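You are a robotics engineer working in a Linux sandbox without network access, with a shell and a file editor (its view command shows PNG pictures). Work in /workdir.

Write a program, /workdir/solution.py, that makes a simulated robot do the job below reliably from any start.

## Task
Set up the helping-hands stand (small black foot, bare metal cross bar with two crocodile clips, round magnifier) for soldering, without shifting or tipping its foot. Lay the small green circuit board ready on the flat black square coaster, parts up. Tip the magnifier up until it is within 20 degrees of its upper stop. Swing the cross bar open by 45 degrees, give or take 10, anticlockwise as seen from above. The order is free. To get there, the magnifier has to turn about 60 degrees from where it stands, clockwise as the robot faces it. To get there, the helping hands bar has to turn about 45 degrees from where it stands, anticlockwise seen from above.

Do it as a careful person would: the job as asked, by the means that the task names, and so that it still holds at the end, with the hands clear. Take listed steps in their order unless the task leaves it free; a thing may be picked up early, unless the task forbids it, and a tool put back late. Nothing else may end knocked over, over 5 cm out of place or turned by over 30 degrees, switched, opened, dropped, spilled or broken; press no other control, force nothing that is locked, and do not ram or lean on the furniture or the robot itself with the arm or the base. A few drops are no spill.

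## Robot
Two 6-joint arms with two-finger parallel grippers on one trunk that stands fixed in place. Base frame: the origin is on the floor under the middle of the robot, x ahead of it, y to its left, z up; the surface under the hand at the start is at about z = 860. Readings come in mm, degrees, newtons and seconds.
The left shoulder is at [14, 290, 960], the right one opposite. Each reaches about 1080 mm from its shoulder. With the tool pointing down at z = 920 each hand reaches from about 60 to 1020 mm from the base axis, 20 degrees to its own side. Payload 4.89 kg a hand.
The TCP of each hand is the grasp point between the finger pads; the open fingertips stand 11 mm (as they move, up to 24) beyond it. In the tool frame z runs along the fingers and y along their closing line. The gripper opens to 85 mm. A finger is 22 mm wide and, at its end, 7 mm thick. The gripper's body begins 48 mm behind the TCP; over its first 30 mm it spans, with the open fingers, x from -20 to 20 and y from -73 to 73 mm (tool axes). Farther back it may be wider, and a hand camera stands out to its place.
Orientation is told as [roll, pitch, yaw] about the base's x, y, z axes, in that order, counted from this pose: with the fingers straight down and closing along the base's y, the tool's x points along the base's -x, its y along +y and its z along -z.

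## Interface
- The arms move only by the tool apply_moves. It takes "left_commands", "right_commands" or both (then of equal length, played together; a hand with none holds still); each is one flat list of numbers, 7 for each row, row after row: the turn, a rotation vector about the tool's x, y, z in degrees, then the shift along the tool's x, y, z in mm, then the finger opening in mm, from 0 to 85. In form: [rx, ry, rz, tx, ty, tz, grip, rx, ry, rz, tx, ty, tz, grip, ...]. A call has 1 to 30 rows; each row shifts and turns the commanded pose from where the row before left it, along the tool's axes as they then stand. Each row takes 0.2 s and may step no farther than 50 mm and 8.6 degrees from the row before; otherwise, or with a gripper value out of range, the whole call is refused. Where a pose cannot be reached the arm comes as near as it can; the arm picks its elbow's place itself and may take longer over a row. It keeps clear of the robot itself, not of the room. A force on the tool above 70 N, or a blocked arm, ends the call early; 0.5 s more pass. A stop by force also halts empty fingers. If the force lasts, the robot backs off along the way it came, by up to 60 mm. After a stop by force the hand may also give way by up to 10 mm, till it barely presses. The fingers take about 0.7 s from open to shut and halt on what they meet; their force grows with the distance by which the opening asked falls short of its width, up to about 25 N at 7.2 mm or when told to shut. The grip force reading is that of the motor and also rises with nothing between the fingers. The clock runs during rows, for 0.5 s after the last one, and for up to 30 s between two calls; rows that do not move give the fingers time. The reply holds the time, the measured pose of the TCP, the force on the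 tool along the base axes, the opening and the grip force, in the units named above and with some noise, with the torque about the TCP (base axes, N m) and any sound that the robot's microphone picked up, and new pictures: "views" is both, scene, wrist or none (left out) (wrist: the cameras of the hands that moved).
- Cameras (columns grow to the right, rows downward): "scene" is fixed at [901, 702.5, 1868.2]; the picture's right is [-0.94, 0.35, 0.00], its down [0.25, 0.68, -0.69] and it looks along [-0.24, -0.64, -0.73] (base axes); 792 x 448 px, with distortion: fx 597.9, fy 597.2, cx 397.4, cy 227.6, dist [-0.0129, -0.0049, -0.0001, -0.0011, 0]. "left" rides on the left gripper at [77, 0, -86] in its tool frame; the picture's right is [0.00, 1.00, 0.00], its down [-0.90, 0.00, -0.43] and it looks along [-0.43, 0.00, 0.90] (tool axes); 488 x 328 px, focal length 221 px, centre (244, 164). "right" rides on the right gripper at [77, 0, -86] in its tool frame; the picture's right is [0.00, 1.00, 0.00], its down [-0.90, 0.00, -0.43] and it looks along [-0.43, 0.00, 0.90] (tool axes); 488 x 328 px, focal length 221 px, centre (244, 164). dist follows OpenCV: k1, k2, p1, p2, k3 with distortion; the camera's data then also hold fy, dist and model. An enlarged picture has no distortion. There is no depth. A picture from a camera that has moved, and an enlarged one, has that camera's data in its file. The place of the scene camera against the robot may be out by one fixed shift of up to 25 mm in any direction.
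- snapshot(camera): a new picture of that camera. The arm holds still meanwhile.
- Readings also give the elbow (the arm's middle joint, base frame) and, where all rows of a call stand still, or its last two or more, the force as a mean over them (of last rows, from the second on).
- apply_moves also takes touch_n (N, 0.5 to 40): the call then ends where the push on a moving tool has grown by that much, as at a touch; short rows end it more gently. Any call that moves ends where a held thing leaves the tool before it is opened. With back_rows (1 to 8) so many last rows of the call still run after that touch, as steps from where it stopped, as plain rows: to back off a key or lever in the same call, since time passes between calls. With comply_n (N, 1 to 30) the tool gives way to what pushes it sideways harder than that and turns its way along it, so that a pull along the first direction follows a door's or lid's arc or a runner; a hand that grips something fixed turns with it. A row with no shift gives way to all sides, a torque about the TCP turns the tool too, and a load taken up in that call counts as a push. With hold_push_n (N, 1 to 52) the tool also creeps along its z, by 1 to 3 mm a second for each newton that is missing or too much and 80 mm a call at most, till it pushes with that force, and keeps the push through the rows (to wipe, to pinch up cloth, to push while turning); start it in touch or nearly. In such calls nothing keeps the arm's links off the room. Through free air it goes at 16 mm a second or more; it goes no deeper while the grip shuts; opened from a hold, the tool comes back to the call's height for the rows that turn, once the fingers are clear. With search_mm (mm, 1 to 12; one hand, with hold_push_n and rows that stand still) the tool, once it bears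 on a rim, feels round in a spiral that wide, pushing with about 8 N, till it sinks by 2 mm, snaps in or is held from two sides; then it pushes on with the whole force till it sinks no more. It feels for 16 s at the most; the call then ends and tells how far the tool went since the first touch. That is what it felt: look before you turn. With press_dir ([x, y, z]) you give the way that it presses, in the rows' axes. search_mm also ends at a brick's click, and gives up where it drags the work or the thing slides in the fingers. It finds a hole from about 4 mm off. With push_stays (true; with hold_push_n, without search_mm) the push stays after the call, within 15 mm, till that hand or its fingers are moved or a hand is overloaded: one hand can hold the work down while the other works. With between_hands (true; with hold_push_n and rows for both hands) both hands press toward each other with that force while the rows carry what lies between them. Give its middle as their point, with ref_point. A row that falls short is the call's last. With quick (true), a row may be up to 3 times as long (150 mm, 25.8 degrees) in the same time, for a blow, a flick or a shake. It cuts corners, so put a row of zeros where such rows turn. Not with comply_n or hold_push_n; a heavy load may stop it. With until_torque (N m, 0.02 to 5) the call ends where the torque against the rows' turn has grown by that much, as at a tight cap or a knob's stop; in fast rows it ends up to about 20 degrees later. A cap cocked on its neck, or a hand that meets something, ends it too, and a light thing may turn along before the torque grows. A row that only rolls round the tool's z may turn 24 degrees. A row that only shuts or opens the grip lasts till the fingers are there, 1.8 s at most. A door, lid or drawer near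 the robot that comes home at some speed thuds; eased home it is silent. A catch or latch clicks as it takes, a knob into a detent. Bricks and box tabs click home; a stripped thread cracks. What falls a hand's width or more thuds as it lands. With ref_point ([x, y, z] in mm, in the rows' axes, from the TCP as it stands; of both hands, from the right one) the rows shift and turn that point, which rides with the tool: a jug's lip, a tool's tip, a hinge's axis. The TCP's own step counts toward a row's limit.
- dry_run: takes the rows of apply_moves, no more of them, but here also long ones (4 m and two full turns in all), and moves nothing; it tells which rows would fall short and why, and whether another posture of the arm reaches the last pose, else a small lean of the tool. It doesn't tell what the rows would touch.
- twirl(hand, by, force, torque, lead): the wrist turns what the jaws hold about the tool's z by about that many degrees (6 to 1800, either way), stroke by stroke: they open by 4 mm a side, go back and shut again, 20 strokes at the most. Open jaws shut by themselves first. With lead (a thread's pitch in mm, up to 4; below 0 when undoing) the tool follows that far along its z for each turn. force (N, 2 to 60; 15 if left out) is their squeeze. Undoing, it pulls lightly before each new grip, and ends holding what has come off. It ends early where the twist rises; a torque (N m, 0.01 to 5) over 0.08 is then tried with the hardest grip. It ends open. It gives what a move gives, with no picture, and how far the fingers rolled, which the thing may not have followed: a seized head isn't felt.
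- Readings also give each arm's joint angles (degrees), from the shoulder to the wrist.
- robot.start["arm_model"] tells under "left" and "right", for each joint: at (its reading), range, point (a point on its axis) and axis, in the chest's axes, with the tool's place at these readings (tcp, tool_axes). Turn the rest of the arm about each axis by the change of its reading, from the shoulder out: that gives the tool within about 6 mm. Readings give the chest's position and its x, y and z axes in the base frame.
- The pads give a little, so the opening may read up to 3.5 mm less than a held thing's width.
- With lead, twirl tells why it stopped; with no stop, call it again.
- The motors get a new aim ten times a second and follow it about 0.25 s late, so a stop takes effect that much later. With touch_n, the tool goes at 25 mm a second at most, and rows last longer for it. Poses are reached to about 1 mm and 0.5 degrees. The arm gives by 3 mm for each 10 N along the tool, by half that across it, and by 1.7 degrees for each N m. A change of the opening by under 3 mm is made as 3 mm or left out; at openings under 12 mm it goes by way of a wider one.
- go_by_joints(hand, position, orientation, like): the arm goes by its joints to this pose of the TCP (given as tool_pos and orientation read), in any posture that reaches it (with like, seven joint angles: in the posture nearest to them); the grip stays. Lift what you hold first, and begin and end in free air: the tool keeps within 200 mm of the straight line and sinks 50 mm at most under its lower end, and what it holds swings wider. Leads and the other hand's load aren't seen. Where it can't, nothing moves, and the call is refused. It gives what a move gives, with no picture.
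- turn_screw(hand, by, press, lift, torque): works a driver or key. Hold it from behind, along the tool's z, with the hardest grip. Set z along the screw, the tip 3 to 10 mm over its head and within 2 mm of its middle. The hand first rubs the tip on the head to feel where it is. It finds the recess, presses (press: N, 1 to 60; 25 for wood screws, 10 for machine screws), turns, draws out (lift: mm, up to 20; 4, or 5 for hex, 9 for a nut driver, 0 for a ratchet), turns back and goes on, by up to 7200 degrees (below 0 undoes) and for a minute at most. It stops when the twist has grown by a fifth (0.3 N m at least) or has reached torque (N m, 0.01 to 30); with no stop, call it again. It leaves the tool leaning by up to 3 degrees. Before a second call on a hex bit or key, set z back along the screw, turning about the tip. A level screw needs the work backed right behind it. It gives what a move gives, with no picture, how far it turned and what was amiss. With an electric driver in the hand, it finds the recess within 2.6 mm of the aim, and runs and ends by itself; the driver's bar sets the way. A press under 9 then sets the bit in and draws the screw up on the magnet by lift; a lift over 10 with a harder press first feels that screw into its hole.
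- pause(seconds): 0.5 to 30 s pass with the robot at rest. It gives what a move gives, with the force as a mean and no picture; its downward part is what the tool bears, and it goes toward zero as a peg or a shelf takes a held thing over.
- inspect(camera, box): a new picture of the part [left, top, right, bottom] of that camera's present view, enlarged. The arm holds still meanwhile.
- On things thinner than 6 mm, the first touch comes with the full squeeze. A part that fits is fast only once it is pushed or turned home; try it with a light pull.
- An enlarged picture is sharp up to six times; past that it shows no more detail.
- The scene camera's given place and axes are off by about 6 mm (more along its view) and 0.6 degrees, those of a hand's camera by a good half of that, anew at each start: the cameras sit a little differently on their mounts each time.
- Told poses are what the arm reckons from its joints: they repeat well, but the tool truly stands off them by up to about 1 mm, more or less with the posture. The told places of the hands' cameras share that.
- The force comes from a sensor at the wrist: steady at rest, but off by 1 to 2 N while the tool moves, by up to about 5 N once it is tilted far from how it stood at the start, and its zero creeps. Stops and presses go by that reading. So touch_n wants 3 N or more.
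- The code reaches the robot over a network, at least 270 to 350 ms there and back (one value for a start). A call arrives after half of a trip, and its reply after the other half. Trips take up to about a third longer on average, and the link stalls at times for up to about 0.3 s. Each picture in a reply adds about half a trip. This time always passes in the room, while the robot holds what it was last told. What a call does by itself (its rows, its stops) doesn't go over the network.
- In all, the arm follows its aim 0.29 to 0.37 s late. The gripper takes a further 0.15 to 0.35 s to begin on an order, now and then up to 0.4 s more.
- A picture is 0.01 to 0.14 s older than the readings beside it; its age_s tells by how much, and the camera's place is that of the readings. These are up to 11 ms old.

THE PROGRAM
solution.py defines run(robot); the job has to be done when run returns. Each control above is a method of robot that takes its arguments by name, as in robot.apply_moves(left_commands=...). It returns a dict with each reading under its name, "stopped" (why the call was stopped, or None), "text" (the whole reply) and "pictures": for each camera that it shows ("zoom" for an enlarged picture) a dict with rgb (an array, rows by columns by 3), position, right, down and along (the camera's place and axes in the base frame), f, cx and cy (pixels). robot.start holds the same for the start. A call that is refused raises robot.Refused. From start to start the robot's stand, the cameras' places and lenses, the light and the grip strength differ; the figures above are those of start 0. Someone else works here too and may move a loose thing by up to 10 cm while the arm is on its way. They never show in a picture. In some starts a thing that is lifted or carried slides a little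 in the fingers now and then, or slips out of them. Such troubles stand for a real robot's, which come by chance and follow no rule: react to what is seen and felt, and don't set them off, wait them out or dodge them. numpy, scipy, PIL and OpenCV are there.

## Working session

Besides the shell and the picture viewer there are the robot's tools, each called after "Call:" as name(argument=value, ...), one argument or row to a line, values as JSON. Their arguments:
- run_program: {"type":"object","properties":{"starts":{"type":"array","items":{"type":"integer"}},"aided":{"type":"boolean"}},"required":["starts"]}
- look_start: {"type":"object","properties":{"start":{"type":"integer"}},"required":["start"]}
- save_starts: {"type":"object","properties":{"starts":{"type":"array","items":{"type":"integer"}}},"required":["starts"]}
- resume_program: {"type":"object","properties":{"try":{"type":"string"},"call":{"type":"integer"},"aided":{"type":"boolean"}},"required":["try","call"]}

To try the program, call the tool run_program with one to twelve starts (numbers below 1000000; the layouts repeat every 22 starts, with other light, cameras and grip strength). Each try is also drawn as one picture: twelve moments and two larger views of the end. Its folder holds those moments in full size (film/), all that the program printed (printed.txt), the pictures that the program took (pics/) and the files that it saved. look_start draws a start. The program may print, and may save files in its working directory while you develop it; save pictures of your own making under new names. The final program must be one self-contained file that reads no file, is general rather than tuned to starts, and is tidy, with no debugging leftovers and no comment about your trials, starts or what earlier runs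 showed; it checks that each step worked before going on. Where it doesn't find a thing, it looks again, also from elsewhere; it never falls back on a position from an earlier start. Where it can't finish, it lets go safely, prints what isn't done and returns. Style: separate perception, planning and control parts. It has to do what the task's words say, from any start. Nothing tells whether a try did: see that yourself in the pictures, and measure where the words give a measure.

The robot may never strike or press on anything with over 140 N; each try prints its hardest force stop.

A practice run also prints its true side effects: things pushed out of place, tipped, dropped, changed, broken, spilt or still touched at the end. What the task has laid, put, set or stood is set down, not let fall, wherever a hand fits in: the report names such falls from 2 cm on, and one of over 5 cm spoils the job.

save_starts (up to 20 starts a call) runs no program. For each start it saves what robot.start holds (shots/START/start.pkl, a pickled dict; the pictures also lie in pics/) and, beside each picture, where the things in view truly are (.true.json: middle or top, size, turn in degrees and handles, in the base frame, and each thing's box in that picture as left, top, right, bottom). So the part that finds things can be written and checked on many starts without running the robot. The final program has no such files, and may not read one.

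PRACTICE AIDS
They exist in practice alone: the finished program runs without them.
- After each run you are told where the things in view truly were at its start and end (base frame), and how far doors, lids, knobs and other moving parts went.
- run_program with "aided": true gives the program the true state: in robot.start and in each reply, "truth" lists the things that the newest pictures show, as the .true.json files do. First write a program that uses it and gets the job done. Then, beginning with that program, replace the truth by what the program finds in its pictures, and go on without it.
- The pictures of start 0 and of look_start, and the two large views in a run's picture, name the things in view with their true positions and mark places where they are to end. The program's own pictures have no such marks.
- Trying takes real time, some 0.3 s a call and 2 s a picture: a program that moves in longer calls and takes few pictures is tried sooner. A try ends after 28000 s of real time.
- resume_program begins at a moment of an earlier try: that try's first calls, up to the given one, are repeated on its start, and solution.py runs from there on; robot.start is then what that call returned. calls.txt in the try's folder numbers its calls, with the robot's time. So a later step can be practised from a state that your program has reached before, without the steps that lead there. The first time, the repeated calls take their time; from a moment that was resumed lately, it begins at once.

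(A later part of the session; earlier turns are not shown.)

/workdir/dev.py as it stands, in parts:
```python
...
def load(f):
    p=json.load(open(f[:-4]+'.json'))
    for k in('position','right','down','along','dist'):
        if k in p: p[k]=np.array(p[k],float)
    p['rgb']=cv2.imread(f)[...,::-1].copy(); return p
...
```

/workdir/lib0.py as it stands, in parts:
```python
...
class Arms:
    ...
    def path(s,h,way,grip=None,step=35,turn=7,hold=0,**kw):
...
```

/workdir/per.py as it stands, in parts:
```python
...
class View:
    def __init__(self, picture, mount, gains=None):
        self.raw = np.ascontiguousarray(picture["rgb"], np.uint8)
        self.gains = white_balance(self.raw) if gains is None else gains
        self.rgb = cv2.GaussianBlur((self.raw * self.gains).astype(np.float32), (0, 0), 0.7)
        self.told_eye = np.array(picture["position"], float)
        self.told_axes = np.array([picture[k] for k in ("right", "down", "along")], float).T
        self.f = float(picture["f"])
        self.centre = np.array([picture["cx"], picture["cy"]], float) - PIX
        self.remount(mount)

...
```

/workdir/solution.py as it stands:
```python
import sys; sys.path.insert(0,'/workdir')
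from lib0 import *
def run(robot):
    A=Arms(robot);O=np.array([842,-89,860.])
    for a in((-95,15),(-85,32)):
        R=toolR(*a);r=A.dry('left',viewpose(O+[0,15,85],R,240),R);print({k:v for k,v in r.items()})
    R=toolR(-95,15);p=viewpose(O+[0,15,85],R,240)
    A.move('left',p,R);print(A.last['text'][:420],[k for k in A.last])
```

```bash
cd /workdir; cat > sol.py <<'E'
"""Set up a helping-hands stand for soldering.

The left hand does all the work and looks through its own camera. It tips the
magnifier up, lays the circuit board on the coaster and swings the cross bar,
and it measures the result of each step before it goes on.

Lengths are in mm and angles in degrees, in the base frame unless noted.
"""

import itertools
from typing import NamedTuple

import cv2
import numpy as np
from scipy.optimize import least_squares
from scipy.spatial.transform import Rotation


class Unfinished(Exception):
    """A step cannot be carried on."""


# ---------------------------------------------------------------------------
# Geometry
# ---------------------------------------------------------------------------

X, Y, Z = np.eye(3)
FINGERS_DOWN = np.diag([-1.0, 1.0, -1.0])


def unit(vectors):
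    return vectors / np.maximum(np.linalg.norm(vectors, axis=-1, keepdims=True), 1e-9)


def rotation(vector):
    return Rotation.from_rotvec(vector, degrees=True).as_matrix()


def rotation_vector(matrix):
    return Rotation.from_matrix(matrix).as_rotvec(degrees=True)


def azimuth(vector):
    return np.degrees(np.arctan2(vector[1], vector[0]))


def wrapped(angle, period=360.0):
    return (angle + period / 2) % period - period / 2


def ramp(values, low, high):
    return np.clip((values - low) / (high - low), 0.0, 1.0)


class Pose:
    """A place and three axes (the columns of a rotation matrix)."""

    def __init__(self, at=(0.0, 0.0, 0.0), axes=np.eye(3)):
        self.at, self.axes = np.array(at, float), axes

    def __matmul__(self, other):
        return Pose(self.place(other.at), self.axes @ other.axes)

    def inverse(self):
        return Pose(-self.at @ self.axes, self.axes.T)

    def place(self, points):
        return points @ self.axes.T + self.at

    def shifted(self, vector):
        return Pose(self.at + vector, self.axes)

    def backed(self, distance):
        return self.shifted(-distance * self.axes[:, 2])

    def toward(self, other, share):
        turn = rotation(share * rotation_vector(self.axes.T @ other.axes))
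        return Pose(self.at + share * (other.at - self.at), self.axes @ turn)

    def gap(self, other):
        """Distance and angle to another pose."""
        return (np.linalg.norm(other.at - self.at),
                np.linalg.norm(rotation_vector(self.axes.T @ other.axes)))


def subdivided(path, step, turn):
    """The poses after the first along a path, at most a step and a turn apart."""
    poses = []
    for start, end in zip(path, path[1:]):
        distance, angle = start.gap(end)
        count = max(1, int(np.ceil(max(distance / step, angle / turn))))
        poses += [start.toward(end, (k + 1) / count) for k in range(count)]
    return poses


# ---------------------------------------------------------------------------
# Perception: pictures
# ---------------------------------------------------------------------------

MAT_COLOUR = np.array([53.0, 110.0, 158.0])


def white_balance(rgb):
    """Gains that give the blue bench mat its usual colour."""
    pixels = rgb.reshape(-1, 3)[::5].astype(float)
    red, green, blue = pixels.T
    mat = (blue > 1.6 * red + 10) & (blue > 70) & (green > 0.5 * blue) & (green < blue)
    return MAT_COLOUR / np.median(pixels[mat], axis=0) if mat.mean() > 0.02 else np.ones(3)


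def off_blue(rgb):
    return (rgb[..., 0] - rgb[..., 2]) / 105.0


def greenness(rgb):
    return (rgb[..., 1] - np.maximum(rgb[..., 0], rgb[..., 2])) / 45.0


def is_mat(rgb):
    return ramp((rgb[..., 2] - rgb[..., 0]) / (rgb[..., 2] + rgb[..., 0] + 20), 0.17, 0.3)


def is_green(rgb):
    return ramp(greenness(rgb), 0.1, 0.4)


def is_black(rgb):
    return ramp(rgb.max(axis=-1), 90.0, 60.0)


def is_dull(rgb):
    return (1 - is_mat(rgb)) * ramp(rgb.max(axis=-1), 170.0, 120.0)


class View:
    """A picture with its camera. The mount (shift and turn) corrects the told camera."""

    def __init__(self, picture, mount, parent=None):
        self.raw = np.ascontiguousarray(picture["rgb"], np.uint8)
        self.enlarged = parent is not None
        self.gains = parent.gains if self.enlarged else white_balance(self.raw)
        self.rgb = cv2.GaussianBlur((self.raw * self.gains).astype(np.float32), (0, 0), 0.7)
        self.size = np.array(self.raw.shape[1::-1])
        self.f = float(picture["f"])
        self.centre = np.array([picture["cx"], picture["cy"]], float) - 0.5
        axes = np.array([picture[key] for key in ("right", "down", "along")], float).T
        self.told = Pose(picture["position"], Rotation.from_matrix(axes).as_matrix())
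        self.remount(mount)

    def remount(self, mount):
        camera = self.told @ Pose(mount[:3], rotation(mount[3:]))
        self.eye, self.axes = camera.at, camera.axes

    def project(self, points):
        """The pixels of points, and the pixels per mm there."""
        local = (points - self.eye) @ self.axes
        scale = self.f / np.maximum(local[..., 2], 1.0)
        return self.centre + local[..., :2] * scale[..., None], scale

    def rays(self, pixels):
        return unit(np.c_[(pixels - self.centre) / self.f, np.ones(len(pixels))] @ self.axes.T)

    def contains(self, pixels):
        return ((pixels >= 2) & (pixels <= self.size - 3)).all(axis=-1)

    def colours(self, pixels):
        return cv2.remap(self.rgb, pixels.astype(np.float32), None, cv2.INTER_LINEAR,
                         borderMode=cv2.BORDER_REPLICATE)

    def read(self, image, pixels):
        """Values of an image of this view's size, and zero outside it."""
        spots = np.clip(np.rint(pixels), 0, self.size - 1).astype(int)
        return image[spots[..., 1], spots[..., 0]] * self.contains(pixels)

    def box(self, point, radius):
        """The part of the picture round a point, or None if that is out of view."""
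        pixel, scale = self.project(point)
        if not self.contains(pixel):
            return None
        half = np.minimum(radius * scale * self.size / self.size[1], self.size / 2)
        pixel = np.clip(pixel, half, self.size - half)
        return [int(v) for v in np.r_[pixel - half, pixel + half]]


# ---------------------------------------------------------------------------
# Perception: what the things look like
# ---------------------------------------------------------------------------

class Slab:
    """A flat block, told from its ground by a colour test and an edge channel."""

    def __init__(self, size, corner, channel, figure, ground):
        self.half = np.array(size) / 2
        self.corner, self.channel, self.figure, self.ground = corner, channel, figure, ground

    def corners(self):
        return np.array(list(itertools.product((-1, 1), repeat=3))) * self.half

    def outline(self, eye):
        """Points of the silhouette with their tangents and outward directions."""
        spacing = np.linspace(-1, 1, 16)[:, None]
        points, outward = [], []
        for i, sign in itertools.product((0, 1), (1, -1)):
            out, along = sign * np.eye(3)[i], np.eye(3)[1 - i]
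            height = -self.half[2] if eye @ out > self.half[i] else self.half[2]
            points.append(out * self.half[i] + Z * height
                          + spacing * along * (self.half[1 - i] - self.corner))
            outward.append(np.tile(out, (len(spacing), 1)))
        return np.vstack(points), np.cross(Z, np.vstack(outward)), np.vstack(outward)

    def response(self, strip, offsets, blur):
        return self.channel(strip(offsets - blur)) - self.channel(strip(offsets + blur))


class Ring:
    """A thin round rim in its xy plane, with the stem toward -x."""

    def __init__(self, radius, tube):
        angles = np.radians(np.arange(-160, 161, 5))[:, None]
        self.outward = np.cos(angles) * X + np.sin(angles) * Y
        self.points, self.tube = radius * self.outward, tube

    def outline(self, eye):
        """Seen edge on, the rim's two halves run together and give no points."""
        shown = np.full(len(self.points), abs(unit(eye)[2]) > 0.2)
        return self.points[shown], np.cross(Z, self.outward)[shown], self.outward[shown]

    def response(self, strip, offsets, blur):
        inner, outer = (np.linalg.norm(strip(offsets + side - blur) - strip(offsets + side + blur),
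                                       axis=-1) for side in (-self.tube, self.tube))
        return np.sqrt(inner * outer) / 150.0


BOARD = Slab((79.5, 54.5, 1.6), 4.0, greenness, is_green, lambda rgb: 1 - is_green(rgb))
COASTER = Slab((91.4, 91.4, 2.8), 9.0, off_blue, is_dull, is_mat)
FOOT = Slab((46.4, 49.5, 7.0), 4.0, off_blue, is_black, is_mat)
RIM = Ring(26.4, 1.6)
BOARD_RISE = 3.8            # the board's middle over what its small feet stand on
BOARD_PARTS = 11.0          # the tallest part over the board's middle

# The stand, from the point on the bench under the bar's axis; y runs along the bar.
FOOT_MIDDLE = np.array([0.3, 1.4, 3.5])
LENS_HINGE = np.array([0.0, 26.9, 102.8])
LENS_ARM = np.array([0.0, 32.1, 29.6])
LENS_NORMAL = unit(np.array([0.817, 0.457, -0.352]))
LENS_OUTWARD = unit(LENS_ARM - LENS_NORMAL * (LENS_ARM @ LENS_NORMAL))
LENS_ON_HINGE = Pose(LENS_ARM, np.c_[LENS_OUTWARD, np.cross(LENS_NORMAL, LENS_OUTWARD), LENS_NORMAL])
LENS_STOPS = (-40.0, 70.0)
STAND_RODS = np.array([     # from, to and radius of the post, the bar and the two clips
    [0, 2, 0, 0, 2, 80, 14], [-4, 38, 73, 6, -37, 92, 12],
    [-8, 40, 69, -37, 64, 47, 6], [12, -30, 88, 13, 15, 89, 6]], float)


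class Stand(NamedTuple):
    x: float
    y: float
    z: float
    yaw: float
    bar: float
    lens: float

    def base(self):
        return Pose(self[:3], rotation(self.yaw * Z))

    def top(self):
        return Pose(self[:3], rotation((self.yaw + self.bar) * Z))

    def rim(self):
        return self.top() @ Pose(LENS_HINGE, rotation(self.lens * X)) @ LENS_ON_HINGE

    def parts(self):
        return [(FOOT, self.base() @ Pose(FOOT_MIDDLE)), (RIM, self.rim())]


# ---------------------------------------------------------------------------
# Perception: fitting outlines to edges, and calibrating the camera's mount
# ---------------------------------------------------------------------------

MOUNT_SPREAD = np.array([4.0, 4.0, 4.0, 0.3, 0.3, 0.3])


class Edges:
    """The edges that a view shows within reach of one part's outline."""

    STEPS = 41

    def __init__(self, view, part, shape, pose, reach):
        local, tangents, outward = shape.outline(pose.inverse().place(view.eye))
        pixels, scale = view.project(pose.place(local))
        along, away = (unit(view.project(pose.place(local + 0.1 * step))[0] - pixels)
                       for step in (tangents, outward))
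        normals = along[:, ::-1] * [1, -1]
        normals *= np.where((normals * away).sum(axis=1) < 0, -1, 1)[:, None]
        shown = view.contains(pixels)
        shift, found = np.zeros(len(local)), shown

        def strip(offsets):
            spots = pixels[:, None] + normals[:, None] * (offsets * scale[:, None])[..., None]
            return np.mean([view.colours(spots + (side * along * scale[:, None])[:, None])
                            for side in (-0.6, 0.0, 0.6)], axis=0)

        if shown.any():
            offsets, spacing = np.linspace(-reach, reach, self.STEPS, retstep=True)
            response = shape.response(strip, offsets, np.maximum(1.0 / scale, 0.3)[:, None])
            peak = np.clip(response.argmax(axis=1), 1, self.STEPS - 2)
            before, top, after = (response[np.arange(len(peak)), peak + k] for k in (-1, 0, 1))
            bend = np.minimum(before - 2 * top + after, -1e-6)
            shift = offsets[peak] + spacing * (before - after) / (2 * bend)
            found = shown & (top > 0.12) & (top >= before) & (top >= after)
        self.view, self.part, self.shown = view, part, int(shown.sum())
        self.local, self.normals = local[found], normals[found]
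        self.pixels = (pixels + normals * (shift * scale)[:, None])[found]
        self.noise = np.hypot(0.2 * scale, 0.3)[found]

    def errors(self, parts):
        pixels, _ = self.view.project(parts[self.part][1].place(self.local))
        return ((pixels - self.pixels) * self.normals).sum(axis=1) / self.noise


def match_edges(views, parts, reach):
    return [Edges(view, k, shape, pose, reach)
            for view in views for k, (shape, pose) in enumerate(parts)]


def softened(errors, tolerance):
    """Residuals whose squares sum to a Cauchy loss, so that outliers count little."""
    return tolerance * np.sign(errors) * np.sqrt(np.log1p((errors / tolerance) ** 2))


def fit(views, parts_at, spread, reaches):
    """The change that lays the parts on their edges, and each part's share of edges met."""
    change = np.zeros(len(spread))
    for reach in reaches:
        matches = match_edges(views, parts_at(change), reach)

        def errors(trial):
            parts = parts_at(trial)
            return np.concatenate([softened(edges.errors(parts), reach) for edges in matches]
                                  + [trial / spread])

        change = least_squares(errors, change, method="lm", x_scale=1.0, ftol=1e-4).x
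    parts = parts_at(change)
    met, shown = np.zeros(len(parts)), np.zeros(len(parts))
    for edges in matches:
        met[edges.part] += (np.abs(edges.errors(parts)) < 2).sum()
        shown[edges.part] += edges.shown
    return change, met / np.maximum(shown, 48)


def fit_stand(views, guess, spread=(5, 5, 2, 8, 8, 8), reaches=(4.0, 2.0, 1.2)):
    change, support = fit(views, lambda c: Stand(*(guess + c)).parts(), np.array(spread), reaches)
    return Stand(*(guess + change)), support


def fit_slab(views, slab, guess, spread, reaches=(6.0, 3.0, 1.5)):
    """The spread is that of a shift along, and a turn about, the slab's own axes."""
    def moved(change):
        return guess @ Pose(change[:3], rotation(change[3:]))

    change, support = fit(views, lambda c: [(slab, moved(c))], np.array(spread), reaches)
    return moved(change), support[0]


def ray_gaps(first, second, first_pixels, second_pixels):
    """By how many pixels matched rays of two views miss each other."""
    base = unit(second.eye - first.eye)
    rays = first.rays(first_pixels), second.rays(second_pixels)
    normals = np.cross(base, rays[0]), np.cross(base, rays[1])
    length = np.sqrt((normals[0] ** 2 + normals[1] ** 2).sum(axis=1) + 1e-6)
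    return first.f * (normals[0] * rays[1]).sum(axis=1) / length


def match_features(views):
    sift = cv2.SIFT_create(contrastThreshold=0.02, enable_precise_upscale=True)
    features = []
    for view in views:
        keys, codes = sift.detectAndCompute(cv2.cvtColor(view.raw, cv2.COLOR_RGB2GRAY), None)
        if len(keys) > 10:
            features.append((view, np.array([key.pt for key in keys]), codes))
    pairs = []
    for (a, a_pixels, a_codes), (b, b_pixels, b_codes) in itertools.combinations(features, 2):
        good = [best for best, rival in cv2.BFMatcher().knnMatch(a_codes, b_codes, k=2)
                if best.distance < 0.7 * rival.distance]
        if len(good) >= 8 and np.linalg.norm(a.eye - b.eye) > 30:
            here, there = a_pixels[[m.queryIdx for m in good]], b_pixels[[m.trainIdx for m in good]]
            on_hand = np.linalg.norm(here - there, axis=1) < 2
            keep = (np.abs(ray_gaps(a, b, here, there)) < 10) & ~on_hand
            pairs.append((a, b, here[keep], there[keep]))
    return pairs


def calibrate(views, mount, stand=None):
    """Find the mount at which the views agree with each other and with the stand's shape."""
    pairs = match_features([view for view in views if not view.enlarged])
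    close = [view for view in views if view.enlarged]
    state = np.r_[mount, stand or []]
    for tolerance in (3.0, 1.2):
        matches = match_edges(close, Stand(*state[6:]).parts(), 1.5) if stand else []

        def errors(trial):
            for view in views:
                view.remount(trial[:6])
            parts = Stand(*trial[6:]).parts() if stand else []
            return np.concatenate([softened(ray_gaps(*pair) / 0.35, tolerance) for pair in pairs]
                                  + [0.5 * softened(e.errors(parts), tolerance) for e in matches]
                                  + [trial[:6] / MOUNT_SPREAD])

        state = least_squares(errors, state, ftol=1e-5).x
        errors(state)
    return state[:6]


# ---------------------------------------------------------------------------
# Perception: finding the things
# ---------------------------------------------------------------------------

CELL = 2.5
FLAT = (6.0, 6.0, 0.3, 0.1, 0.1, 8.0)
LOOSE = (6.0, 6.0, 4.0, 3.0, 3.0, 8.0)


def search_slab(views, slab, middle, extent, count=4):
    """The likeliest level poses of a slab round a point, from the views seen as from above."""
    steps = np.arange(-extent, extent + CELL, CELL)
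    grid = middle + steps[:, None, None] * X + steps[None, :, None] * Y
    maps = []
    for view in views:
        pixels, _ = view.project(grid + Z * slab.half[2])
        rgb, shown = view.colours(pixels), view.contains(pixels)
        maps.append([np.float32(test(rgb) * shown) for test in (slab.figure, slab.ground)])
    span = int(np.hypot(*slab.half[:2]) / CELL) + 6
    cells = CELL * np.arange(-span, span + 1)
    patch = cells[:, None, None] * X + cells[None, :, None] * Y
    yaws = np.arange(0.0, 180.0 if slab is BOARD else 90.0, 7.5)
    scores = []
    for yaw in yaws:
        beyond = (np.abs(patch @ rotation(yaw * Z)) - slab.half)[..., :2].max(axis=-1)
        inner, border = (np.float32(mask / mask.sum())
                         for mask in (beyond < -1, (beyond > 1.5) & (beyond < 8)))
        each = [cv2.filter2D(figure, -1, inner) * cv2.filter2D(ground, -1, border)
                for figure, ground in maps]
        scores.append(np.sort(each, axis=0)[-2:].mean(axis=0))
    best, turn = np.max(scores, axis=0), np.argmax(scores, axis=0)
    poses = []
    while len(poses) < count and best.max() > 0.35:
        cell = np.unravel_index(best.argmax(), best.shape)
        poses.append(Pose(grid[cell], rotation(yaws[turn[cell]] * Z)))
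        best[np.linalg.norm(grid - grid[cell], axis=-1) < slab.half[1]] = 0
    return poses


def find_slab(views, slab, middle, extent, spread):
    """The pose of the board or the coaster near a point, or None."""
    fits = [fit_slab(views, slab, guess, spread)
            for guess in search_slab(views, slab, middle, extent, 3)]
    pose, support = max(fits, key=lambda found: found[1], default=(None, 0.0))
    return pose if support > 0.5 else None


def search_lens(views, foot):
    """The likeliest angles of the bar (in the base frame) and the lens over a foot."""
    headings, lenses = np.arange(-180.0, 180.0, 3.0), np.arange(LENS_STOPS[0], LENS_STOPS[1] + 1, 3.0)
    rims = np.array([Stand(0, 0, 0, 0, 0, lens).rim().place(RIM.points[::2]) for lens in lenses])
    points = np.array([rims @ rotation(heading * Z).T for heading in headings]) + foot
    score = np.zeros(points.shape[:2])
    for view in views:
        pixels, scale = view.project(points)
        width = float(np.clip(RIM.tube * np.median(scale), 1.0, 12.0))
        disc = cv2.getStructuringElement(cv2.MORPH_ELLIPSE, (2 * int(2 * width) + 1,) * 2)
        streaks = ramp(cv2.morphologyEx(view.rgb[..., 0], cv2.MORPH_TOPHAT, disc), 10.0, 45.0)
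        streaks = cv2.GaussianBlur(streaks, (0, 0), width) - cv2.GaussianBlur(streaks, (0, 0), 4 * width)
        score += view.read(streaks, pixels).mean(axis=-1)
    angles = []
    for _ in range(3):
        i, j = np.unravel_index(score.argmax(), score.shape)
        angles.append((headings[i], lenses[j]))
        score[np.ix_(abs(wrapped(headings - headings[i])) < 8, abs(lenses - lenses[j]) < 8)] = -1
    return angles


def is_stand(support):
    return support[0] > 0.3 and support[1] > 0.42


def find_stand(views, middle, extent):
    """The stand near a point on the bench, or None."""
    fits = []
    for foot in search_slab(views, FOOT, middle + Z * FOOT.half[2], extent):
        under = foot.at - Z * FOOT.half[2]
        for heading, lens in search_lens(views, under):
            bar = wrapped(heading - azimuth(foot.axes[:, 0]), 90.0)
            fits.append(fit_stand(views, Stand(*under, heading - bar, bar, lens)))
    stand, support = max(fits, key=lambda found: found[1].prod(), default=(None, (0.0, 0.0)))
    return stand if is_stand(support) else None
E
cat > t10.py <<'E'
import pickle,time,sol
from sol import *
np.set_printoptions(precision=2,suppress=True,linewidth=200)
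ref={0:[.76,.98,-.23],1:[-.39,1.29,-.27],2:[.21,-1.12,-.3],3:[.92,1.23,-.51],4:[-1.11,-1.72,-.88],5:[.81,2.05,0]}
def views_of(V,tags,mount,kinds=('full','foot','ring','board')):
    out=[]
    for v in V:
        if v[0] not in tags: continue
        if v[1]=='full': w=par=View(v[2],mount)
        else: w=View(v[2],mount,par)
        w.truth=v[3]
        if v[1] in kinds: out.append(w)
    return out
def truth(T):
    b=T['helping hands bar'];return np.array([*b['pivot'][:2],860,T['helping hands stand']['yaw']+90,b['now'],T['magnifier']['now']])
if __name__=='__main__':
 for s in range(6):
    V=pickle.load(open(f'runs/013_start{s}/views.pkl','rb'));t=time.time()
    vs=views_of(V,('start','survey'),np.zeros(6));mount=calibrate(vs,np.zeros(6));print(s,mount,'%.1f'%(time.time()-t));T=vs[-1].truth;mid=np.array([700,50,860.])
    for sl,z,n in((BOARD,3.8,'green circuit board'),(COASTER,1.4,'circuit board coaster')):
        c=search_slab(vs,sl,mid+Z*z,450,3);f=[fit_slab(vs,sl,g,FLAT) for g in c];print('  ',n[:5],[((p.at-T[n]['centre'])[:2].round(1).tolist(),round(float(q),2)) for p,q in f],'%.1f'%(time.time()-t))
    for foot in search_slab(vs,FOOT,mid+Z*3.5,450):
        under=foot.at-Z*3.5;r=[]
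        for h,l in search_lens(vs,under):
            bar=wrapped(h-azimuth(foot.axes[:,0]),90.);r.append(fit_stand(vs,Stand(*under,h-bar,bar,l)))
        x,q=max(r,key=lambda r:r[1].prod());print('   stand',np.array(x)-truth(T),q,[round(float(a[1][1]),2) for a in r])
    print('%.1f'%(time.time()-t))
E
python3 t10.py
```

```text
0 [-4.09  0.04 -3.49 -0.06 -0.08 -0.22] 0.3
   green [([1.0, -0.8], 0.86), ([0.4, -31.6], 0.37), ([0.8, 33.1], 0.32)] 1.8
   circu [([1.7, 0.2], 0.97), ([196.5, 140.0], 0.19), ([62.9, 134.1], 0.16)] 2.6Traceback (most recent call last):
  File "/workdir/t10.py", line 26, in <module>
    x,q=max(r,key=lambda r:r[1].prod());print('   stand',np.array(x)-truth(T),q,[round(float(a[1][1]),2) for a in r])
                                                                     ~~~~~^^^
  File "/workdir/t10.py", line 15, in truth
    b=T['helping hands bar'];return np.array([*b['pivot'][:2],860,T['helping hands stand']['yaw']+90,b['now'],T['magnifier']['now']])
                                                                  ~~~~~~~~~~~~~~~~~~~~~~~~^^^^^^^
TypeError: 'NoneType' object is not subscriptable
```

```bash
cd /workdir; sed -i "s/T=vs\[-1\].truth;mid/T=[v[3] for v in V if v[0]=='s0'][-1];mid/" t10.py; python3 t10.py
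```

```text
0 [-4.09  0.04 -3.49 -0.06 -0.08 -0.22] 0.3
   green [([1.0, -0.8], 0.86), ([0.4, -31.6], 0.37), ([0.8, 33.1], 0.32)] 1.6
   circu [([1.7, 0.2], 0.97), ([196.5, 140.0], 0.19), ([62.9, 134.1], 0.16)] 2.5
   stand [ 0.19  0.04  2.04  3.14 -3.2   0.56] [0.51 0.82] [0.82, 0.31, 0.58]
   stand [ -92.46 -226.85    1.18 -135.89  -13.05   51.19] [0.08 0.33] [0.22, 0.33, 0.29]
   stand [-112.21 -194.9     1.57  134.2   -14.61  -17.93] [0.08 0.25] [0.17, 0.0, 0.25]
   stand [ -93.16 -246.24   -0.5   -73.49  -13.31   68.01] [0.03 0.3 ] [0.22, 0.35, 0.3]
3.7
1 [ 0.09 -2.44  5.77 -0.11 -0.06  0.31] 0.2
   green [([-0.6, 1.2], 0.87), ([-1.1, -30.0], 0.33), ([-1.1, 35.3], 0.35)] 1.6
   circu [([0.1, 1.0], 0.91), ([58.8, 139.8], 0.2), ([174.6, 137.3], 0.16)] 2.5
   stand [ 0.1   0.61 -1.43  3.03 -2.54  0.75] [0.44 0.82] [0.82, 0.4, 0.67]
   stand [ -97.58 -227.13    2.39   17.19   41.58   -1.8 ] [0.01 0.28] [0.0, 0.28, 0.0]
   stand [-103.79 -201.06   -0.1   135.49   30.    -22.  ] [0.08 0.  ] [0.0, 0.0, 0.0]
   stand [-120.63 -182.59    0.28 -140.75  -24.14   57.81] [0.04 0.2 ] [0.17, 0.2, 0.32]
3.6
2 [-1.03  2.82  2.75  0.28 -0.11 -0.18] 0.2
   green [([-1.3, -3.6], 0.72), ([-1.0, -35.6], 0.29), ([-0.8, 27.4], 0.28)] 1.5
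   circu [([2.0, -2.6], 0.83), ([58.3, 132.0], 0.14), ([98.1, 446.8], 0.1)] 2.4
   stand [-121.89 -225.24    1.08   34.55   11.74   52.24] [0.05 0.29] [0.29, 0.2, 0.37]
   stand [-130.47 -201.19    1.51  125.76    8.01    5.91] [0.06 0.21] [0.09, 0.18, 0.21]
   stand [-1.7  -2.91  4.82  1.49 -1.71 -0.01] [0.58 0.7 ] [0.7, 0.68, 0.26]
   stand [ -98.64 -231.87    0.16   58.35    8.35   26.89] [0.   0.33] [0.33, 0.29, 0.14]
3.6
3 [ 0.08 -3.16  4.88  0.07  0.03 -0.27] 0.2
   green [([0.9, 1.3], 0.84), ([0.5, -29.3], 0.32), ([0.6, 34.5], 0.34)] 1.5
   circu [([0.1, 1.0], 0.97), ([220.9, 353.7], 0.43), ([66.7, 147.2], 0.13)] 2.4
   stand [ 1.47  0.83 -1.44  0.48 -0.31  0.47] [0.79 0.88] [0.88, 0.48, 0.57]
   stand [-100.72 -212.7     4.77 -128.97    3.15  -31.64] [0.02 0.28] [0.28, 0.0, 0.32]
   stand [-112.  -193.5    0.    45.5   19.5  -37. ] [0. 0.] [0.0, 0.24, 0.0]
   stand [ -92.98 -273.31   -3.52   33.68   25.86  -30.8 ] [0.1  0.37] [0.37, 0.43, 0.25]
3.5
4 [-1.96  2.77  4.    0.29  0.1  -0.  ] 0.2
   green [([-1.5, -1.1], 0.93), ([-1.9, 32.0], 0.32), ([-2.4, -31.5], 0.32)] 1.4
   circu [([-1.1, -1.4], 0.92), ([60.4, 130.9], 0.16), ([-123.5, 213.6], 0.27)] 2.1
   stand [ 0.72 -2.17 -3.97  0.3  -0.81  0.68] [0.44 0.62] [0.62, 0.0, 0.0]
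   stand [-101.67 -220.76   -1.04   42.75   37.72   43.11] [0.1  0.25] [0.16, 0.25, 0.17]
   stand [-114.51 -196.47   -0.82  133.12   -3.64    5.83] [0.1  0.41] [0.0, 0.41, 0.31]
   stand [-107.58 -250.08   -1.29   97.17  -44.31  -14.71] [0.01 0.28] [0.2, 0.28, 0.17]
3.2
5 [-0.07  1.38  0.19 -0.16 -0.09 -0.08] 0.3
   green [([1.0, 2.0], 0.9), ([0.8, 35.9], 0.36), ([0.6, -29.0], 0.38)] 1.6
   circu [([1.1, 2.4], 0.95), ([59.5, 142.4], 0.18), ([189.5, 141.2], 0.11)] 2.4
   stand [ 1.81  2.21 -0.44  0.97 -0.1   1.14] [0.43 0.88] [0.88, 0.43, 0.62]
   stand [ -86.6  -226.44   -9.2    46.26   25.64   15.  ] [0.08 0.31] [0.0, 0.31, 0.14]
   stand [-110.08 -194.47   -0.07   46.53   22.5   -40.  ] [0.08 0.  ] [0.0, 0.23, 0.0]
   stand [ -94.   -243.47    2.35   24.2    29.76   -8.16] [0.01 0.31] [0.31, 0.32, 0.26]
3.5
```

```bash
cd /workdir; python3 - <<'E'
s=open('sol.py').read()
s=s.replace('''    return ramp(rgb.max(axis=-1), 90.0, 60.0)''','''    return (1 - is_mat(rgb)) * ramp(rgb.max(axis=-1), 90.0, 60.0)''')
s=s.replace('''def search_slab(views, slab, middle, extent, count=4):''','''def search_slab(views, slab, middle, extent, count):''')
s=s[:s.index('def find_stand(')]+'''def find_stand(views, middle, extent, yaw=None):
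    """The stand near a point on the bench, or None. A known yaw tells the foot's sides apart."""
    fits = []
    for foot in search_slab(views, FOOT, middle + Z * FOOT.half[2], extent, 6):
        under = foot.at - Z * FOOT.half[2]
        for heading, lens in search_lens(views, under):
            near = heading if yaw is None else yaw
            side = near + wrapped(azimuth(foot.axes[:, 0]) - near, 90.0)
            fits.append(fit_stand(views, Stand(*under, side, wrapped(heading - side), lens)))
    stand, support = max(fits, key=lambda found: found[1].prod(), default=(None, (0.0, 0.0)))
    return stand if is_stand(support) else None


class Room:
    """How much room there is round points: low down, as much as bare mat shows behind them."""

    LOW = 85.0

    def __init__(self, views, stand, flat_things):
        self.bench, self.maps = stand.z, []
        for view in views:
            bare = np.uint8(is_mat(view.rgb) > 0.5)
            for points in flat_things:
                pixels, _ = view.project(points)
                if np.abs(pixels).max() < 2000:
                    cv2.fillConvexPoly(bare, cv2.convexHull(np.int32(pixels)), 1)
            self.maps.append((view, cv2.distanceTransform(bare, cv2.DIST_L2, 3)))
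        top, rim = stand.top(), stand.rim().place(RIM.points[::8])
        self.rods = [(top.place(rod[:3]), top.place(rod[3:6]), rod[6]) for rod in STAND_RODS]
        self.rods += [(a, b, 3.0) for a, b in zip(rim, np.roll(rim, 1, axis=0))]

    def off_clutter(self, points):
        room = np.zeros(len(points))
        for view, distances in self.maps:
            pixels, scale = view.project(points)
            room = np.maximum(room, view.read(distances, pixels) / scale)
        return room

    def off_stand(self, points):
        room = np.full(len(points), np.inf)
        for start, end, radius in self.rods:
            share = np.clip((points - start) @ (end - start) / np.sum((end - start) ** 2), 0, 1)
            nearest = start + share[:, None] * (end - start)
            room = np.minimum(room, np.linalg.norm(points - nearest, axis=1) - radius)
        return room

    def crowding(self, points):
        """A cost that grows as the points come near the stand or the clutter."""
        low = points[points[:, 2] < self.bench + self.LOW]
        return (np.sum(ramp(self.off_clutter(low), 8.0, 0.0) ** 2)
                + 20 * np.sum(ramp(self.off_stand(points), 18.0, 0.0) ** 2))


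# ---------------------------------------------------------------------------
# Planning
# ---------------------------------------------------------------------------

SHOULDER = np.array([14.0, 290.0, 960.0])
BENCH = np.array([700.0, 50.0, 860.0])      # the middle of the part of the bench in reach
CAMERA_AT = np.array([77.0, 0.0, -86.0])
CAMERA_ALONG = unit(np.array([-0.43, 0.0, 0.9]))
OPEN = 85.0
SAFE_HEIGHT = 205.0                         # over the bench: clear of the raised magnifier

LENS_AIM, LENS_LEAST = 61.0, 54.0
BAR_SWING, BAR_SLACK = 45.0, 6.0
RIM_OPENING, FACE_OPENING, BOARD_OPENING = 72.0, 30.0, 68.0
HOVER = 45.0
CARRY_HEIGHTS = (28.0, 40.0)


def tool_axes(heading, lean):
    """Fingers down, then leaning out toward the heading; the camera looks that way too."""
    return rotation(heading * Z) @ rotation(-lean * Y) @ FINGERS_DOWN


def fingertip(opening):
    """How far the fingertips stand beyond the TCP; they swing on 57.5 mm links."""
    return np.sqrt(57.5 ** 2 - (opening / 2 - 5.5) ** 2) - 33.0


def hand_points(opening):
    """Points on the fingers, knuckles, body and camera, in the tool frame."""
    half, tip = opening / 2, fingertip(opening)
    profile = [(half, tip), (half + 7, tip), (half + 8, tip - 12), (half + 10, tip - 24),
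               (half + 16, tip - 36), (half + 30, tip - 50), (half / 2 + 45, tip - 65), (70, -70)]
    points = [(x, side * y, z) for y, z in profile for side in (-1, 1) for x in (-11, 0, 11)]
    points += [(x, y, z) for x in (-38, 38) for y in (-25, 0, 25) for z in (-70, -100, -130)]
    points += [(x, y, z) for x in (60, 100) for y in (-25, 0, 25) for z in (-78, -110)]
    return np.array(points, float)


def survey_poses(wide):
    """High poses from which the camera sees the bench, each from another side."""
    if wide:
        poses = ((-140, 300, 10, 15), (-20, 240, -25, 20), (-180, 0, 0, 5), (-60, -140, -20, 15))
    else:
        poses = ((-70, 130, -12, 12), (0, 90, -65, 10), (-60, -20, -10, 22), (-50, -80, 25, 8))
    return [Pose(BENCH + [x, y, 315.0], tool_axes(heading, lean)) for x, y, heading, lean in poses]


def view_poses(target, distance, swing, lean):
    """Poses that aim the camera at a target, the later ones easier to reach."""
    for extra in (0, 6, 12, 20):
        axes = tool_axes(azimuth(target - SHOULDER) + swing, lean + extra)
        yield Pose(target - axes @ (CAMERA_AT + distance * CAMERA_ALONG), axes)


def routes(start, goal, bench):
    """Ways to a goal over the top of things, the later ones drawn in toward the shoulder."""
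    for inward in (0.0, 30.0, 70.0):
        route = []
        for pose in (start, goal):
            short = bench + SAFE_HEIGHT - pose.at[2]
            if short > 0:
                high = pose.backed(short / max(-pose.axes[2, 2], 0.6))
                route.append(high.shifted(inward * unit((SHOULDER - high.at) * [1, 1, 0])))
        yield route + [goal]


def grip_on_rim(back, closing, distance):
    """A tool pose in the rim's frame, from the way back along the tool and its closing line."""
    return Pose(distance * back, np.c_[np.cross(back, closing), closing, -back])


def edge_grips():
    """Across the magnifier's rim, from its front."""
    return [grip_on_rim(rotation(angle * Y) @ X, -Y, -3.0) for angle in (35, 40, 30, 48)]


def face_grips():
    """On the two faces of the magnifier's rim."""
    return [grip_on_rim(rotation(-angle * Z) @ X, Z, 18.0) for angle in (50, 56, 44, 62)]


def tipping_path(stand, grip):
    """The grip's arc about the magnifier's hinge, bearing lightly down on the foot."""
    count = max(2, int(abs(LENS_AIM - stand.lens) / 3))
    arc = [stand._replace(lens=lens).rim() @ grip for lens in np.linspace(stand.lens, LENS_AIM, count + 1)]
    return [pose.shifted(-2.0 * Z) for pose in arc] + arc[-1:]


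def swinging_path(stand, grip, bar):
    """The grip's arc about the bar's axis, pressing the foot down so that it cannot turn.

    The arm is a spring, so the press is an aim below the grip. It leans toward the axis,
    as the magnifier's hinge stands over the foot's edge, and it makes up for the arm's sag.
    """
    def pressed(angle, share):
        turned = stand._replace(bar=angle)
        pose = turned.rim() @ grip
        sag = rotation(0.6 * share * unit(np.cross(Z, pose.at - SHOULDER)))
        return Pose(pose.at + share * turned.top().axes @ [0.0, -2.0, -10.0], sag @ pose.axes)

    count = max(1, int(np.ceil(abs(bar - stand.bar) / 7)))
    return ([pressed(stand.bar, 0.5)] + [pressed(a, 1.0) for a in np.linspace(stand.bar, bar, count + 1)]
            + [pressed(bar, share) for share in (1.0, 0.5, 0.0)])


def board_grips(board, room):
    """Tool poses in the board's frame that take it by its long edges, the best first."""
    toward = azimuth(board.at - SHOULDER)
    width = 2 * BOARD.half[1]
    ranked = []
    for heading, lean, along in itertools.product((0, 180), (8, 16, 26), (0, -10, 10, -20, 20)):
        axes = tool_axes(heading, lean)
        tips = np.array([along, 0.0, 0.3 + 11 * np.sin(np.radians(lean)) - BOARD_RISE])
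        grip = Pose(tips, axes).backed(fingertip(width))
        pose = board @ grip
        descent = [pose.shifted(height * Z).place(hand_points(BOARD_OPENING)) for height in (2, 12, 24, 36)]
        aside = abs(wrapped(azimuth(-pose.axes[:, 0]) - toward))
        ranked.append((room.crowding(np.vstack(descent)) + aside / 6 + lean / 2 + abs(along) / 3, grip))
    return [grip for _, grip in sorted(ranked, key=lambda entry: entry[0])]


def board_goals(board, coaster):
    """The board square on the middle of the coaster, the least turned first."""
    goals = [coaster @ Pose((COASTER.half[2] + BOARD_RISE) * Z, rotation(90.0 * k * Z)) for k in range(4)]
    return sorted(goals, key=lambda goal: goal.gap(board)[1])


def carry_path(board, goal, grip, room):
    """Tool poses that take the board low over the bench, over bare mat where there is any."""
    edge = BOARD.outline(Z)[0][::3]
    load = np.vstack([edge, edge / 2, edge / 2 + BOARD_PARTS * Z, grip.place(hand_points(2 * BOARD.half[1]))])
    across = np.cross(Z, unit(goal.at - board.at))
    ranked = []
    for height, share, twist, aside in itertools.product(
            CARRY_HEIGHTS, (0.35, 0.5, 0.65), (0.0, 0.5, 1.0), range(-120, 121, 15)):
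        via = Pose(board.toward(goal, share).at + aside * across, board.toward(goal, twist).axes)
        path = [pose.shifted(height * Z) for pose in (board, via, goal)]
        swept = [a.toward(b, k / 6) for a, b in zip(path, path[1:]) for k in range(6)]
        under = np.vstack([pose.place(edge) for pose in swept]) - height * Z
        cost = (room.crowding(np.vstack([pose.place(load) for pose in swept]))
                + 0.2 * room.crowding(under) + abs(aside) / 10 + height / 4)
        ranked.append((cost, [pose @ grip for pose in path]))
    return min(ranked, key=lambda entry: entry[0])[1]


def lies_on(board, coaster):
    """Whether the board lies flat, well on the middle of the coaster."""
    offset = coaster.inverse().place(board.at) - (COASTER.half[2] + BOARD_RISE) * Z
    return np.hypot(*offset[:2]) < 7 and abs(offset[2]) < 3.5 and board.axes[2, 2] > np.cos(np.radians(5))


# ---------------------------------------------------------------------------
# Control: the arm and its camera
# ---------------------------------------------------------------------------

class Arm:
    """One arm. Its aim is the pose last commanded, which a load bends the tool away from."""

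    def __init__(self, robot, hand):
        self.robot, self.hand, self.reply = robot, hand, robot.start
        self.aim = self.pose()
        self.opening = float(np.clip(self.width(), 0.0, OPEN))

    def pose(self):
        turn = Rotation.from_euler("xyz", self.reply[self.hand + "_orientation"], degrees=True)
        return Pose(self.reply[self.hand + "_tool_pos"], turn.as_matrix() @ FINGERS_DOWN)

    def width(self):
        return self.reply[self.hand + "_gripper_width"]

    def commands(self, poses):
        steps = [start.inverse() @ end for start, end in zip(poses, poses[1:])]
        rows = [[*rotation_vector(step.axes), *step.at, self.opening] for step in steps]
        return {self.hand + "_commands": [float(value) for row in rows for value in row]}

    def reaches(self, path):
        poses = subdivided([self.aim] + path[:-1][::1 + len(path) // 8] + path[-1:], 150.0, 30.0)
        try:
            reply = self.robot.dry_run(**self.commands([self.aim] + poses))
        except self.robot.Refused:
            return False
        return "fall short" not in reply["text"]

    def drive(self, path, step=35.0, turn=7.5, **options):
        """Go on from the aim through a path; False if the call was cut short."""
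        poses = [self.aim] + subdivided([self.aim] + path, step, turn)
        for first in range(0, len(poses) - 1, 30):
            part = poses[first:first + 31]
            self.reply = self.robot.apply_moves(**self.commands(part), **options)
            self.aim = part[-1]
            if self.reply["stopped"] or "out of reach" in self.reply["text"]:
                self.aim = self.pose()
                return False
        return True

    def move(self, path, step=35.0, **options):
        """Go through free air, counted from where the tool really is; True on arrival."""
        self.aim = self.pose()
        return self.drive(path + path[-1:], step, **options) and self.pose().gap(path[-1])[0] < 5

    def trim(self, pose):
        """Take out what a move has left between the tool and a pose."""
        for _ in range(2):
            distance, angle = self.pose().gap(pose)
            if distance > 0.35 or angle > 0.2:
                self.move([pose])
        self.aim = pose

    def fingers(self, *openings):
        for self.opening in openings:
            self.drive([self.aim])
        return self.width()


class Camera:
    """The left hand's camera, with what is known of how it sits on its mount."""

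    def __init__(self, robot):
        self.robot, self.mount = robot, np.zeros(6)
        self.album = [View(robot.start["pictures"]["left"], self.mount)]

    def look(self, details=()):
        """A picture, followed by enlargements round the given (point, radius) pairs."""
        whole = View(self.robot.snapshot(camera="left")["pictures"]["left"], self.mount)
        self.album.append(whole)
        boxes = [whole.box(point, radius) for point, radius in details]
        return [whole] + [View(self.robot.inspect(camera="left", box=box)["pictures"]["zoom"], self.mount, whole)
                          for box in boxes if box]

    def calibrate(self, enlarged=(), stand=None):
        self.mount = calibrate(self.album[-12:] + list(enlarged), self.mount, stand)
        for view in self.album:
            view.remount(self.mount)


# ---------------------------------------------------------------------------
# Control: the job
# ---------------------------------------------------------------------------

class Job:
    TRIES = 4
    STAND_SIGHTS = ((-60, 30), (-24, 14), (15, 22), (15, 42))
    FLAT_SIGHTS = ((0, 12), (-40, 8), (25, 22), (-20, 30))

    def __init__(self, robot):
        self.robot, self.arm, self.camera = robot, Arm(robot, "left"), Camera(robot)
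        self.bench = BENCH[2]
        self.stand = self.first_stand = self.board = self.coaster = None
        self.holds_board = False

    # Getting about and looking.

    def park_other_hand(self):
        other = Arm(self.robot, "right")
        rest = np.array([380.0, -380.0, max(other.aim.at[2], self.bench + 400)])
        other.move([Pose(rest, other.aim.axes)])

    def travel(self, goals, then=()):
        """Go to the first goal in reach, from which the poses that follow are in reach too."""
        for goal in goals:
            for route in routes(self.arm.pose(), goal, self.bench):
                if self.arm.reaches(route + list(then)):
                    if not self.arm.move(route):
                        raise Unfinished("the arm was stopped on its way")
                    return True
        return False

    def survey(self, wide=False):
        self.arm.opening = OPEN
        return [self.camera.look()[0] for pose in survey_poses(wide) if self.travel([pose])]

    def find_anywhere(self, name, find, views=()):
        """Look for a thing in the given views, then in new ones of the whole bench."""
        middle = np.r_[BENCH[:2], self.bench]
        found = find(views, middle, 480.0) if views else None
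        for wide in (False, True):
            if found is None:
                views = self.survey(wide)
                found = find(views, middle, 480.0) if views else None
        if found is None:
            raise Unfinished("the %s is nowhere to be seen" % name)
        return found

    def prepare(self):
        self.park_other_hand()
        views = self.survey()
        self.camera.calibrate()
        self.stand = self.find_anywhere("stand", find_stand, views)
        self.measure_stand(calibrating=True)
        self.first_stand, self.bench = self.stand, self.stand.z

    def measure_stand(self, calibrating=False):
        for _ in range(self.TRIES):
            guess, views = self.stand, []
            self.arm.opening = OPEN
            for swing, lean in self.STAND_SIGHTS:
                if self.travel(view_poses(guess.base().place(np.array([0, 15, 85.0])), 240.0, swing, lean)):
                    views += self.camera.look([(guess.base().at, 45.0), (guess.rim().at, 42.0)])
            whole, close = ([view for view in views if view.enlarged == kind] for kind in (False, True))
            if calibrating:
                self.camera.calibrate(close)
            stand, support = fit_stand(close, fit_stand(whole, guess, reaches=(6.0, 3.0))[0])
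            if is_stand(support):
                if calibrating:
                    self.camera.calibrate(close, stand)
                self.stand = fit_stand(close, stand, reaches=(1.5, 1.2))[0]
                return
            self.stand = self.find_anywhere(
                "stand", lambda *where: find_stand(*where, yaw=guess.yaw), whole)
        raise Unfinished("the stand cannot be measured")

    def measure_flat(self, name, slab, last, rise, spread):
        """The pose of the board or the coaster, from two new views of where it was last."""
        def find(views, middle, extent):
            return find_slab(views, slab, middle + rise * Z, extent, spread)

        pose = last or self.find_anywhere(name, find, self.camera.album[1:])
        self.arm.opening = OPEN
        for attempt in range(self.TRIES):
            sights = self.FLAT_SIGHTS[2 * (attempt % 2):][:2]
            views = [self.camera.look()[0] for swing, lean in sights
                     if self.travel(view_poses(pose.at, 330.0, swing, lean))]
            found = find(views, np.r_[pose.at[:2], self.bench], 160.0) if views else None
            if found:
                return found
            if attempt % 2:
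                pose = self.find_anywhere(name, find)
        raise Unfinished("the %s cannot be measured" % name)

    # The magnifier and the bar.

    def stand_unmoved(self):
        stand, support = fit_stand(self.camera.look(), self.stand, (2, 2, 0.3, 2, 2, 2), (4.0, 2.0))
        return support[0] > 0.25 and stand.base().gap(self.stand.base())[0] < 3

    def work_on_rim(self, grips, path_for, opening, squeeze, widths):
        """Grip the magnifier's rim, take it along a path and let go; False if it was not held."""
        arm = self.arm
        arm.opening = opening
        for grip in grips:
            pose, path = self.stand.rim() @ grip, path_for(grip)
            if self.travel([pose.backed(80)], [pose] + path + [path[-1].backed(80)]):
                break
        else:
            raise Unfinished("the magnifier is out of reach")
        if not self.stand_unmoved():
            return False
        held = False
        if arm.move([pose], step=10.0, touch_n=6):
            arm.trim(pose)
            held = widths[0] < arm.fingers(*squeeze) < widths[1]
            if held:
                arm.drive(path, turn=8.5)
            arm.fingers(opening)
        arm.move([arm.pose().backed(80)], step=15.0)
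        return held

    def lens_done(self):
        return self.stand.lens >= LENS_LEAST

    def tip_lens(self):
        if self.work_on_rim(edge_grips(), lambda grip: tipping_path(self.stand, grip),
                            RIM_OPENING, (58.0, 44.0), (46.5, 57.0)):
            self.stand = self.stand._replace(lens=LENS_AIM)
        self.measure_stand()

    def bar_done(self):
        return abs(self.stand.bar - self.first_stand.bar - BAR_SWING) <= BAR_SLACK

    def swing_bar(self):
        bar = self.first_stand.bar + BAR_SWING
        if self.work_on_rim(face_grips(), lambda grip: swinging_path(self.stand, grip, bar),
                            FACE_OPENING, (12.0, 0.0), (1.0, 9.0)):
            self.stand = self.stand._replace(bar=bar)
        self.measure_stand()

    # The board.

    def measure_board_and_coaster(self):
        self.coaster = self.measure_flat("coaster", COASTER, self.coaster, COASTER.half[2], FLAT)
        self.board = self.measure_flat("board", BOARD, self.board, BOARD_RISE, LOOSE)

    def board_done(self):
        self.measure_board_and_coaster()
        return lies_on(self.board, self.coaster)

    def room(self):
        board = self.board.place(BOARD.corners() * [1.08, 1.1, 1])
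        coaster = self.coaster.place(COASTER.corners() * 1.05)
        return Room(self.camera.album, self.stand, [np.vstack([board, board + BOARD_PARTS * Z]), coaster])

    def pick_board(self, room):
        """Take hold of the board; the path to the coaster, or None if it was not caught."""
        arm = self.arm
        arm.opening = BOARD_OPENING
        for grip, goal in itertools.product(board_grips(self.board, room)[:8], board_goals(self.board, self.coaster)[:2]):
            pose, end = self.board @ grip, goal @ grip
            if self.travel([pose.shifted(HOVER * Z)], [pose, end.shifted(HOVER * Z), end]):
                break
        else:
            raise Unfinished("the board is out of reach")
        path = carry_path(self.board, goal, grip, room)
        board, support = fit_slab(self.camera.look(), BOARD, self.board, FLAT)
        if support < 0.5 or board.gap(self.board)[0] > 3 or not arm.move([(board @ grip).shifted(3 * Z)], step=8.0, touch_n=5):
            return None
        arm.move([board @ grip], step=2.0)
        self.holds_board = abs(arm.fingers(58.0, 40.0) - 2 * BOARD.half[1]) < 5
        if not self.holds_board:
            arm.fingers(BOARD_OPENING)
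        return (grip, goal, path) if self.holds_board else None

    def still_holds_board(self):
        return self.arm.width() > 2 * BOARD.half[1] - 6

    def lay_board(self):
        arm = self.arm
        plan = self.pick_board(self.room())
        if plan:
            grip, goal, path = plan
            if arm.move(path, step=12.0) and self.still_holds_board():
                self.place_board(grip, goal)
            self.board = arm.pose() @ grip.inverse()
            self.set_board_down()
        arm.move([arm.pose().shifted(HOVER * Z)], step=15.0)

    def place_board(self, grip, goal):
        """Over the coaster: see how the board sits in the fingers, and bring it down square."""
        arm, views = self.arm, self.camera.look()
        held, support = fit_slab(views, BOARD, arm.pose() @ grip.inverse(), (8, 1, 4, 1, 6, 1), (12.0, 5.0, 2.0, 1.5))
        if support > 0.4:
            grip = held.inverse() @ arm.pose()
        arm.move([(goal @ grip).shifted(8 * Z)], step=8.0, touch_n=5)

    def set_board_down(self):
        """Lower a held board until it bears on what is under it, and open the fingers."""
        arm = self.arm
        if self.holds_board and self.still_holds_board():
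            drop = arm.pose().at[2] - self.bench - fingertip(arm.width()) + 6
            arm.move([arm.pose().shifted(-drop * Z)], step=2.0, touch_n=4)
        arm.fingers(BOARD_OPENING)
        self.holds_board = False

    # The whole.

    def steps(self):
        return [("the magnifier is not tipped up", self.lens_done, self.tip_lens),
                ("the board is not on the coaster", self.board_done, self.lay_board),
                ("the cross bar is not swung open", self.bar_done, self.swing_bar)]

    def carry_out(self, done, act):
        for _ in range(self.TRIES):
            if done():
                return True
            act()
        return done()

    def let_go(self):
        """Leave whatever is held safely, and lift the hand clear."""
        if self.holds_board:
            self.set_board_down()
        elif self.arm.opening < FACE_OPENING:
            self.arm.fingers(FACE_OPENING)
        self.travel(survey_poses(False))


def run(robot):
    job = Job(robot)
    job.prepare()
    for complaint, done, act in job.steps():
        if not job.carry_out(done, act):
            print("Not done:", complaint)
    job.let_go()
'''
open('sol.py','w').write(s)
E
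cat > dbg.py <<'E'
import sys,time,pickle; sys.path.insert(0,'/workdir')
import numpy as np, sol
np.set_printoptions(precision=1,suppress=True,linewidth=200)
LOG=[];T={};PICS=[]
def log(*a): LOG.append(' '.join(str(x) for x in a))
class Spy:
    def __init__(s,r): s.r=r;s.start=r.start;s.Refused=r.Refused;s.clock=0
    def __getattr__(s,n):
        f=getattr(s.r,n)
        def g(**k):
            r=f(**k);s.clock=r.get('clock',s.clock)
            for t in r.get('truth',[]): T[t['name']]=t
            if n=='apply_moves' and (r['stopped'] or 'out of reach' in r['text']): log(s.clock,'STOP',str(r['stopped'])[:110],r['left_tool_pos'],r['left_ft_force'])
            if n=='dry_run' and 'short' in r['text']: log(s.clock,'dry',r['text'][:110])
            return r
        return g
def fmt(x):
    if isinstance(x,sol.Stand): return str(np.array(x).round(1))
    if isinstance(x,sol.Pose): return '%s yaw %.1f tilt %.1f'%(x.at,sol.azimuth(x.axes[:,0]),np.degrees(np.arccos(min(1,abs(x.axes[2,2])))))
    if isinstance(x,(tuple,list)): return '('+', '.join(fmt(y) for y in x)+')'
    if isinstance(x,np.ndarray): return str([round(float(v),2) for v in x.ravel()])
    if isinstance(x,float): return '%.2f'%x
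    return str(x)
def wrap(o,n,extra=None):
    f=getattr(o,n)
    def g(*a,**k):
        t=time.process_time();r=f(*a,**k);log(SPY.clock,n,fmt(r),extra(*a) if extra else '','cpu %.1f'%(time.process_time()-t));return r
    setattr(o,n,g)
def tr(j):
    b,m,s=(T.get(k) for k in('helping hands bar','magnifier','helping hands stand'))
    return fmt(j.stand)+(' TRUE %s yaw %s bar %s mag %s'%(b['pivot'],s and s['yaw'],b['now'],m['now']) if b else '')
def run(robot):
    global SPY;SPY=Spy(robot)
    for n in('calibrate','find_stand','find_slab','carry_path'): wrap(sol,n)
    wrap(sol.Job,'measure_stand',tr);wrap(sol.Arm,'fingers');wrap(sol.Job,'stand_unmoved');wrap(sol.Job,'pick_board');wrap(sol.Job,'board_done')
    fs,fb=sol.fit_stand,sol.fit_slab
    def fit_stand(*a,**k):
        r=fs(*a,**k)
        if sys._getframe(1).f_code.co_name!='find_stand': log('   fit',len(a[0]),fmt(r))
        return r
    def fit_slab(*a,**k):
        r=fb(*a,**k)
        if r[1]>.42 or not sys._getframe(1).f_code.co_name.startswith(('<','find')): log('   slab',len(a[0]),fmt(r))
        return r
    sol.fit_stand,sol.fit_slab=fit_stand,fit_slab
    try: sol.run(SPY)
    finally: open('log.txt','w').write('\n'.join(LOG)+'\n')
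E
cp dbg.py solution.py
```

```text
(no output)
```

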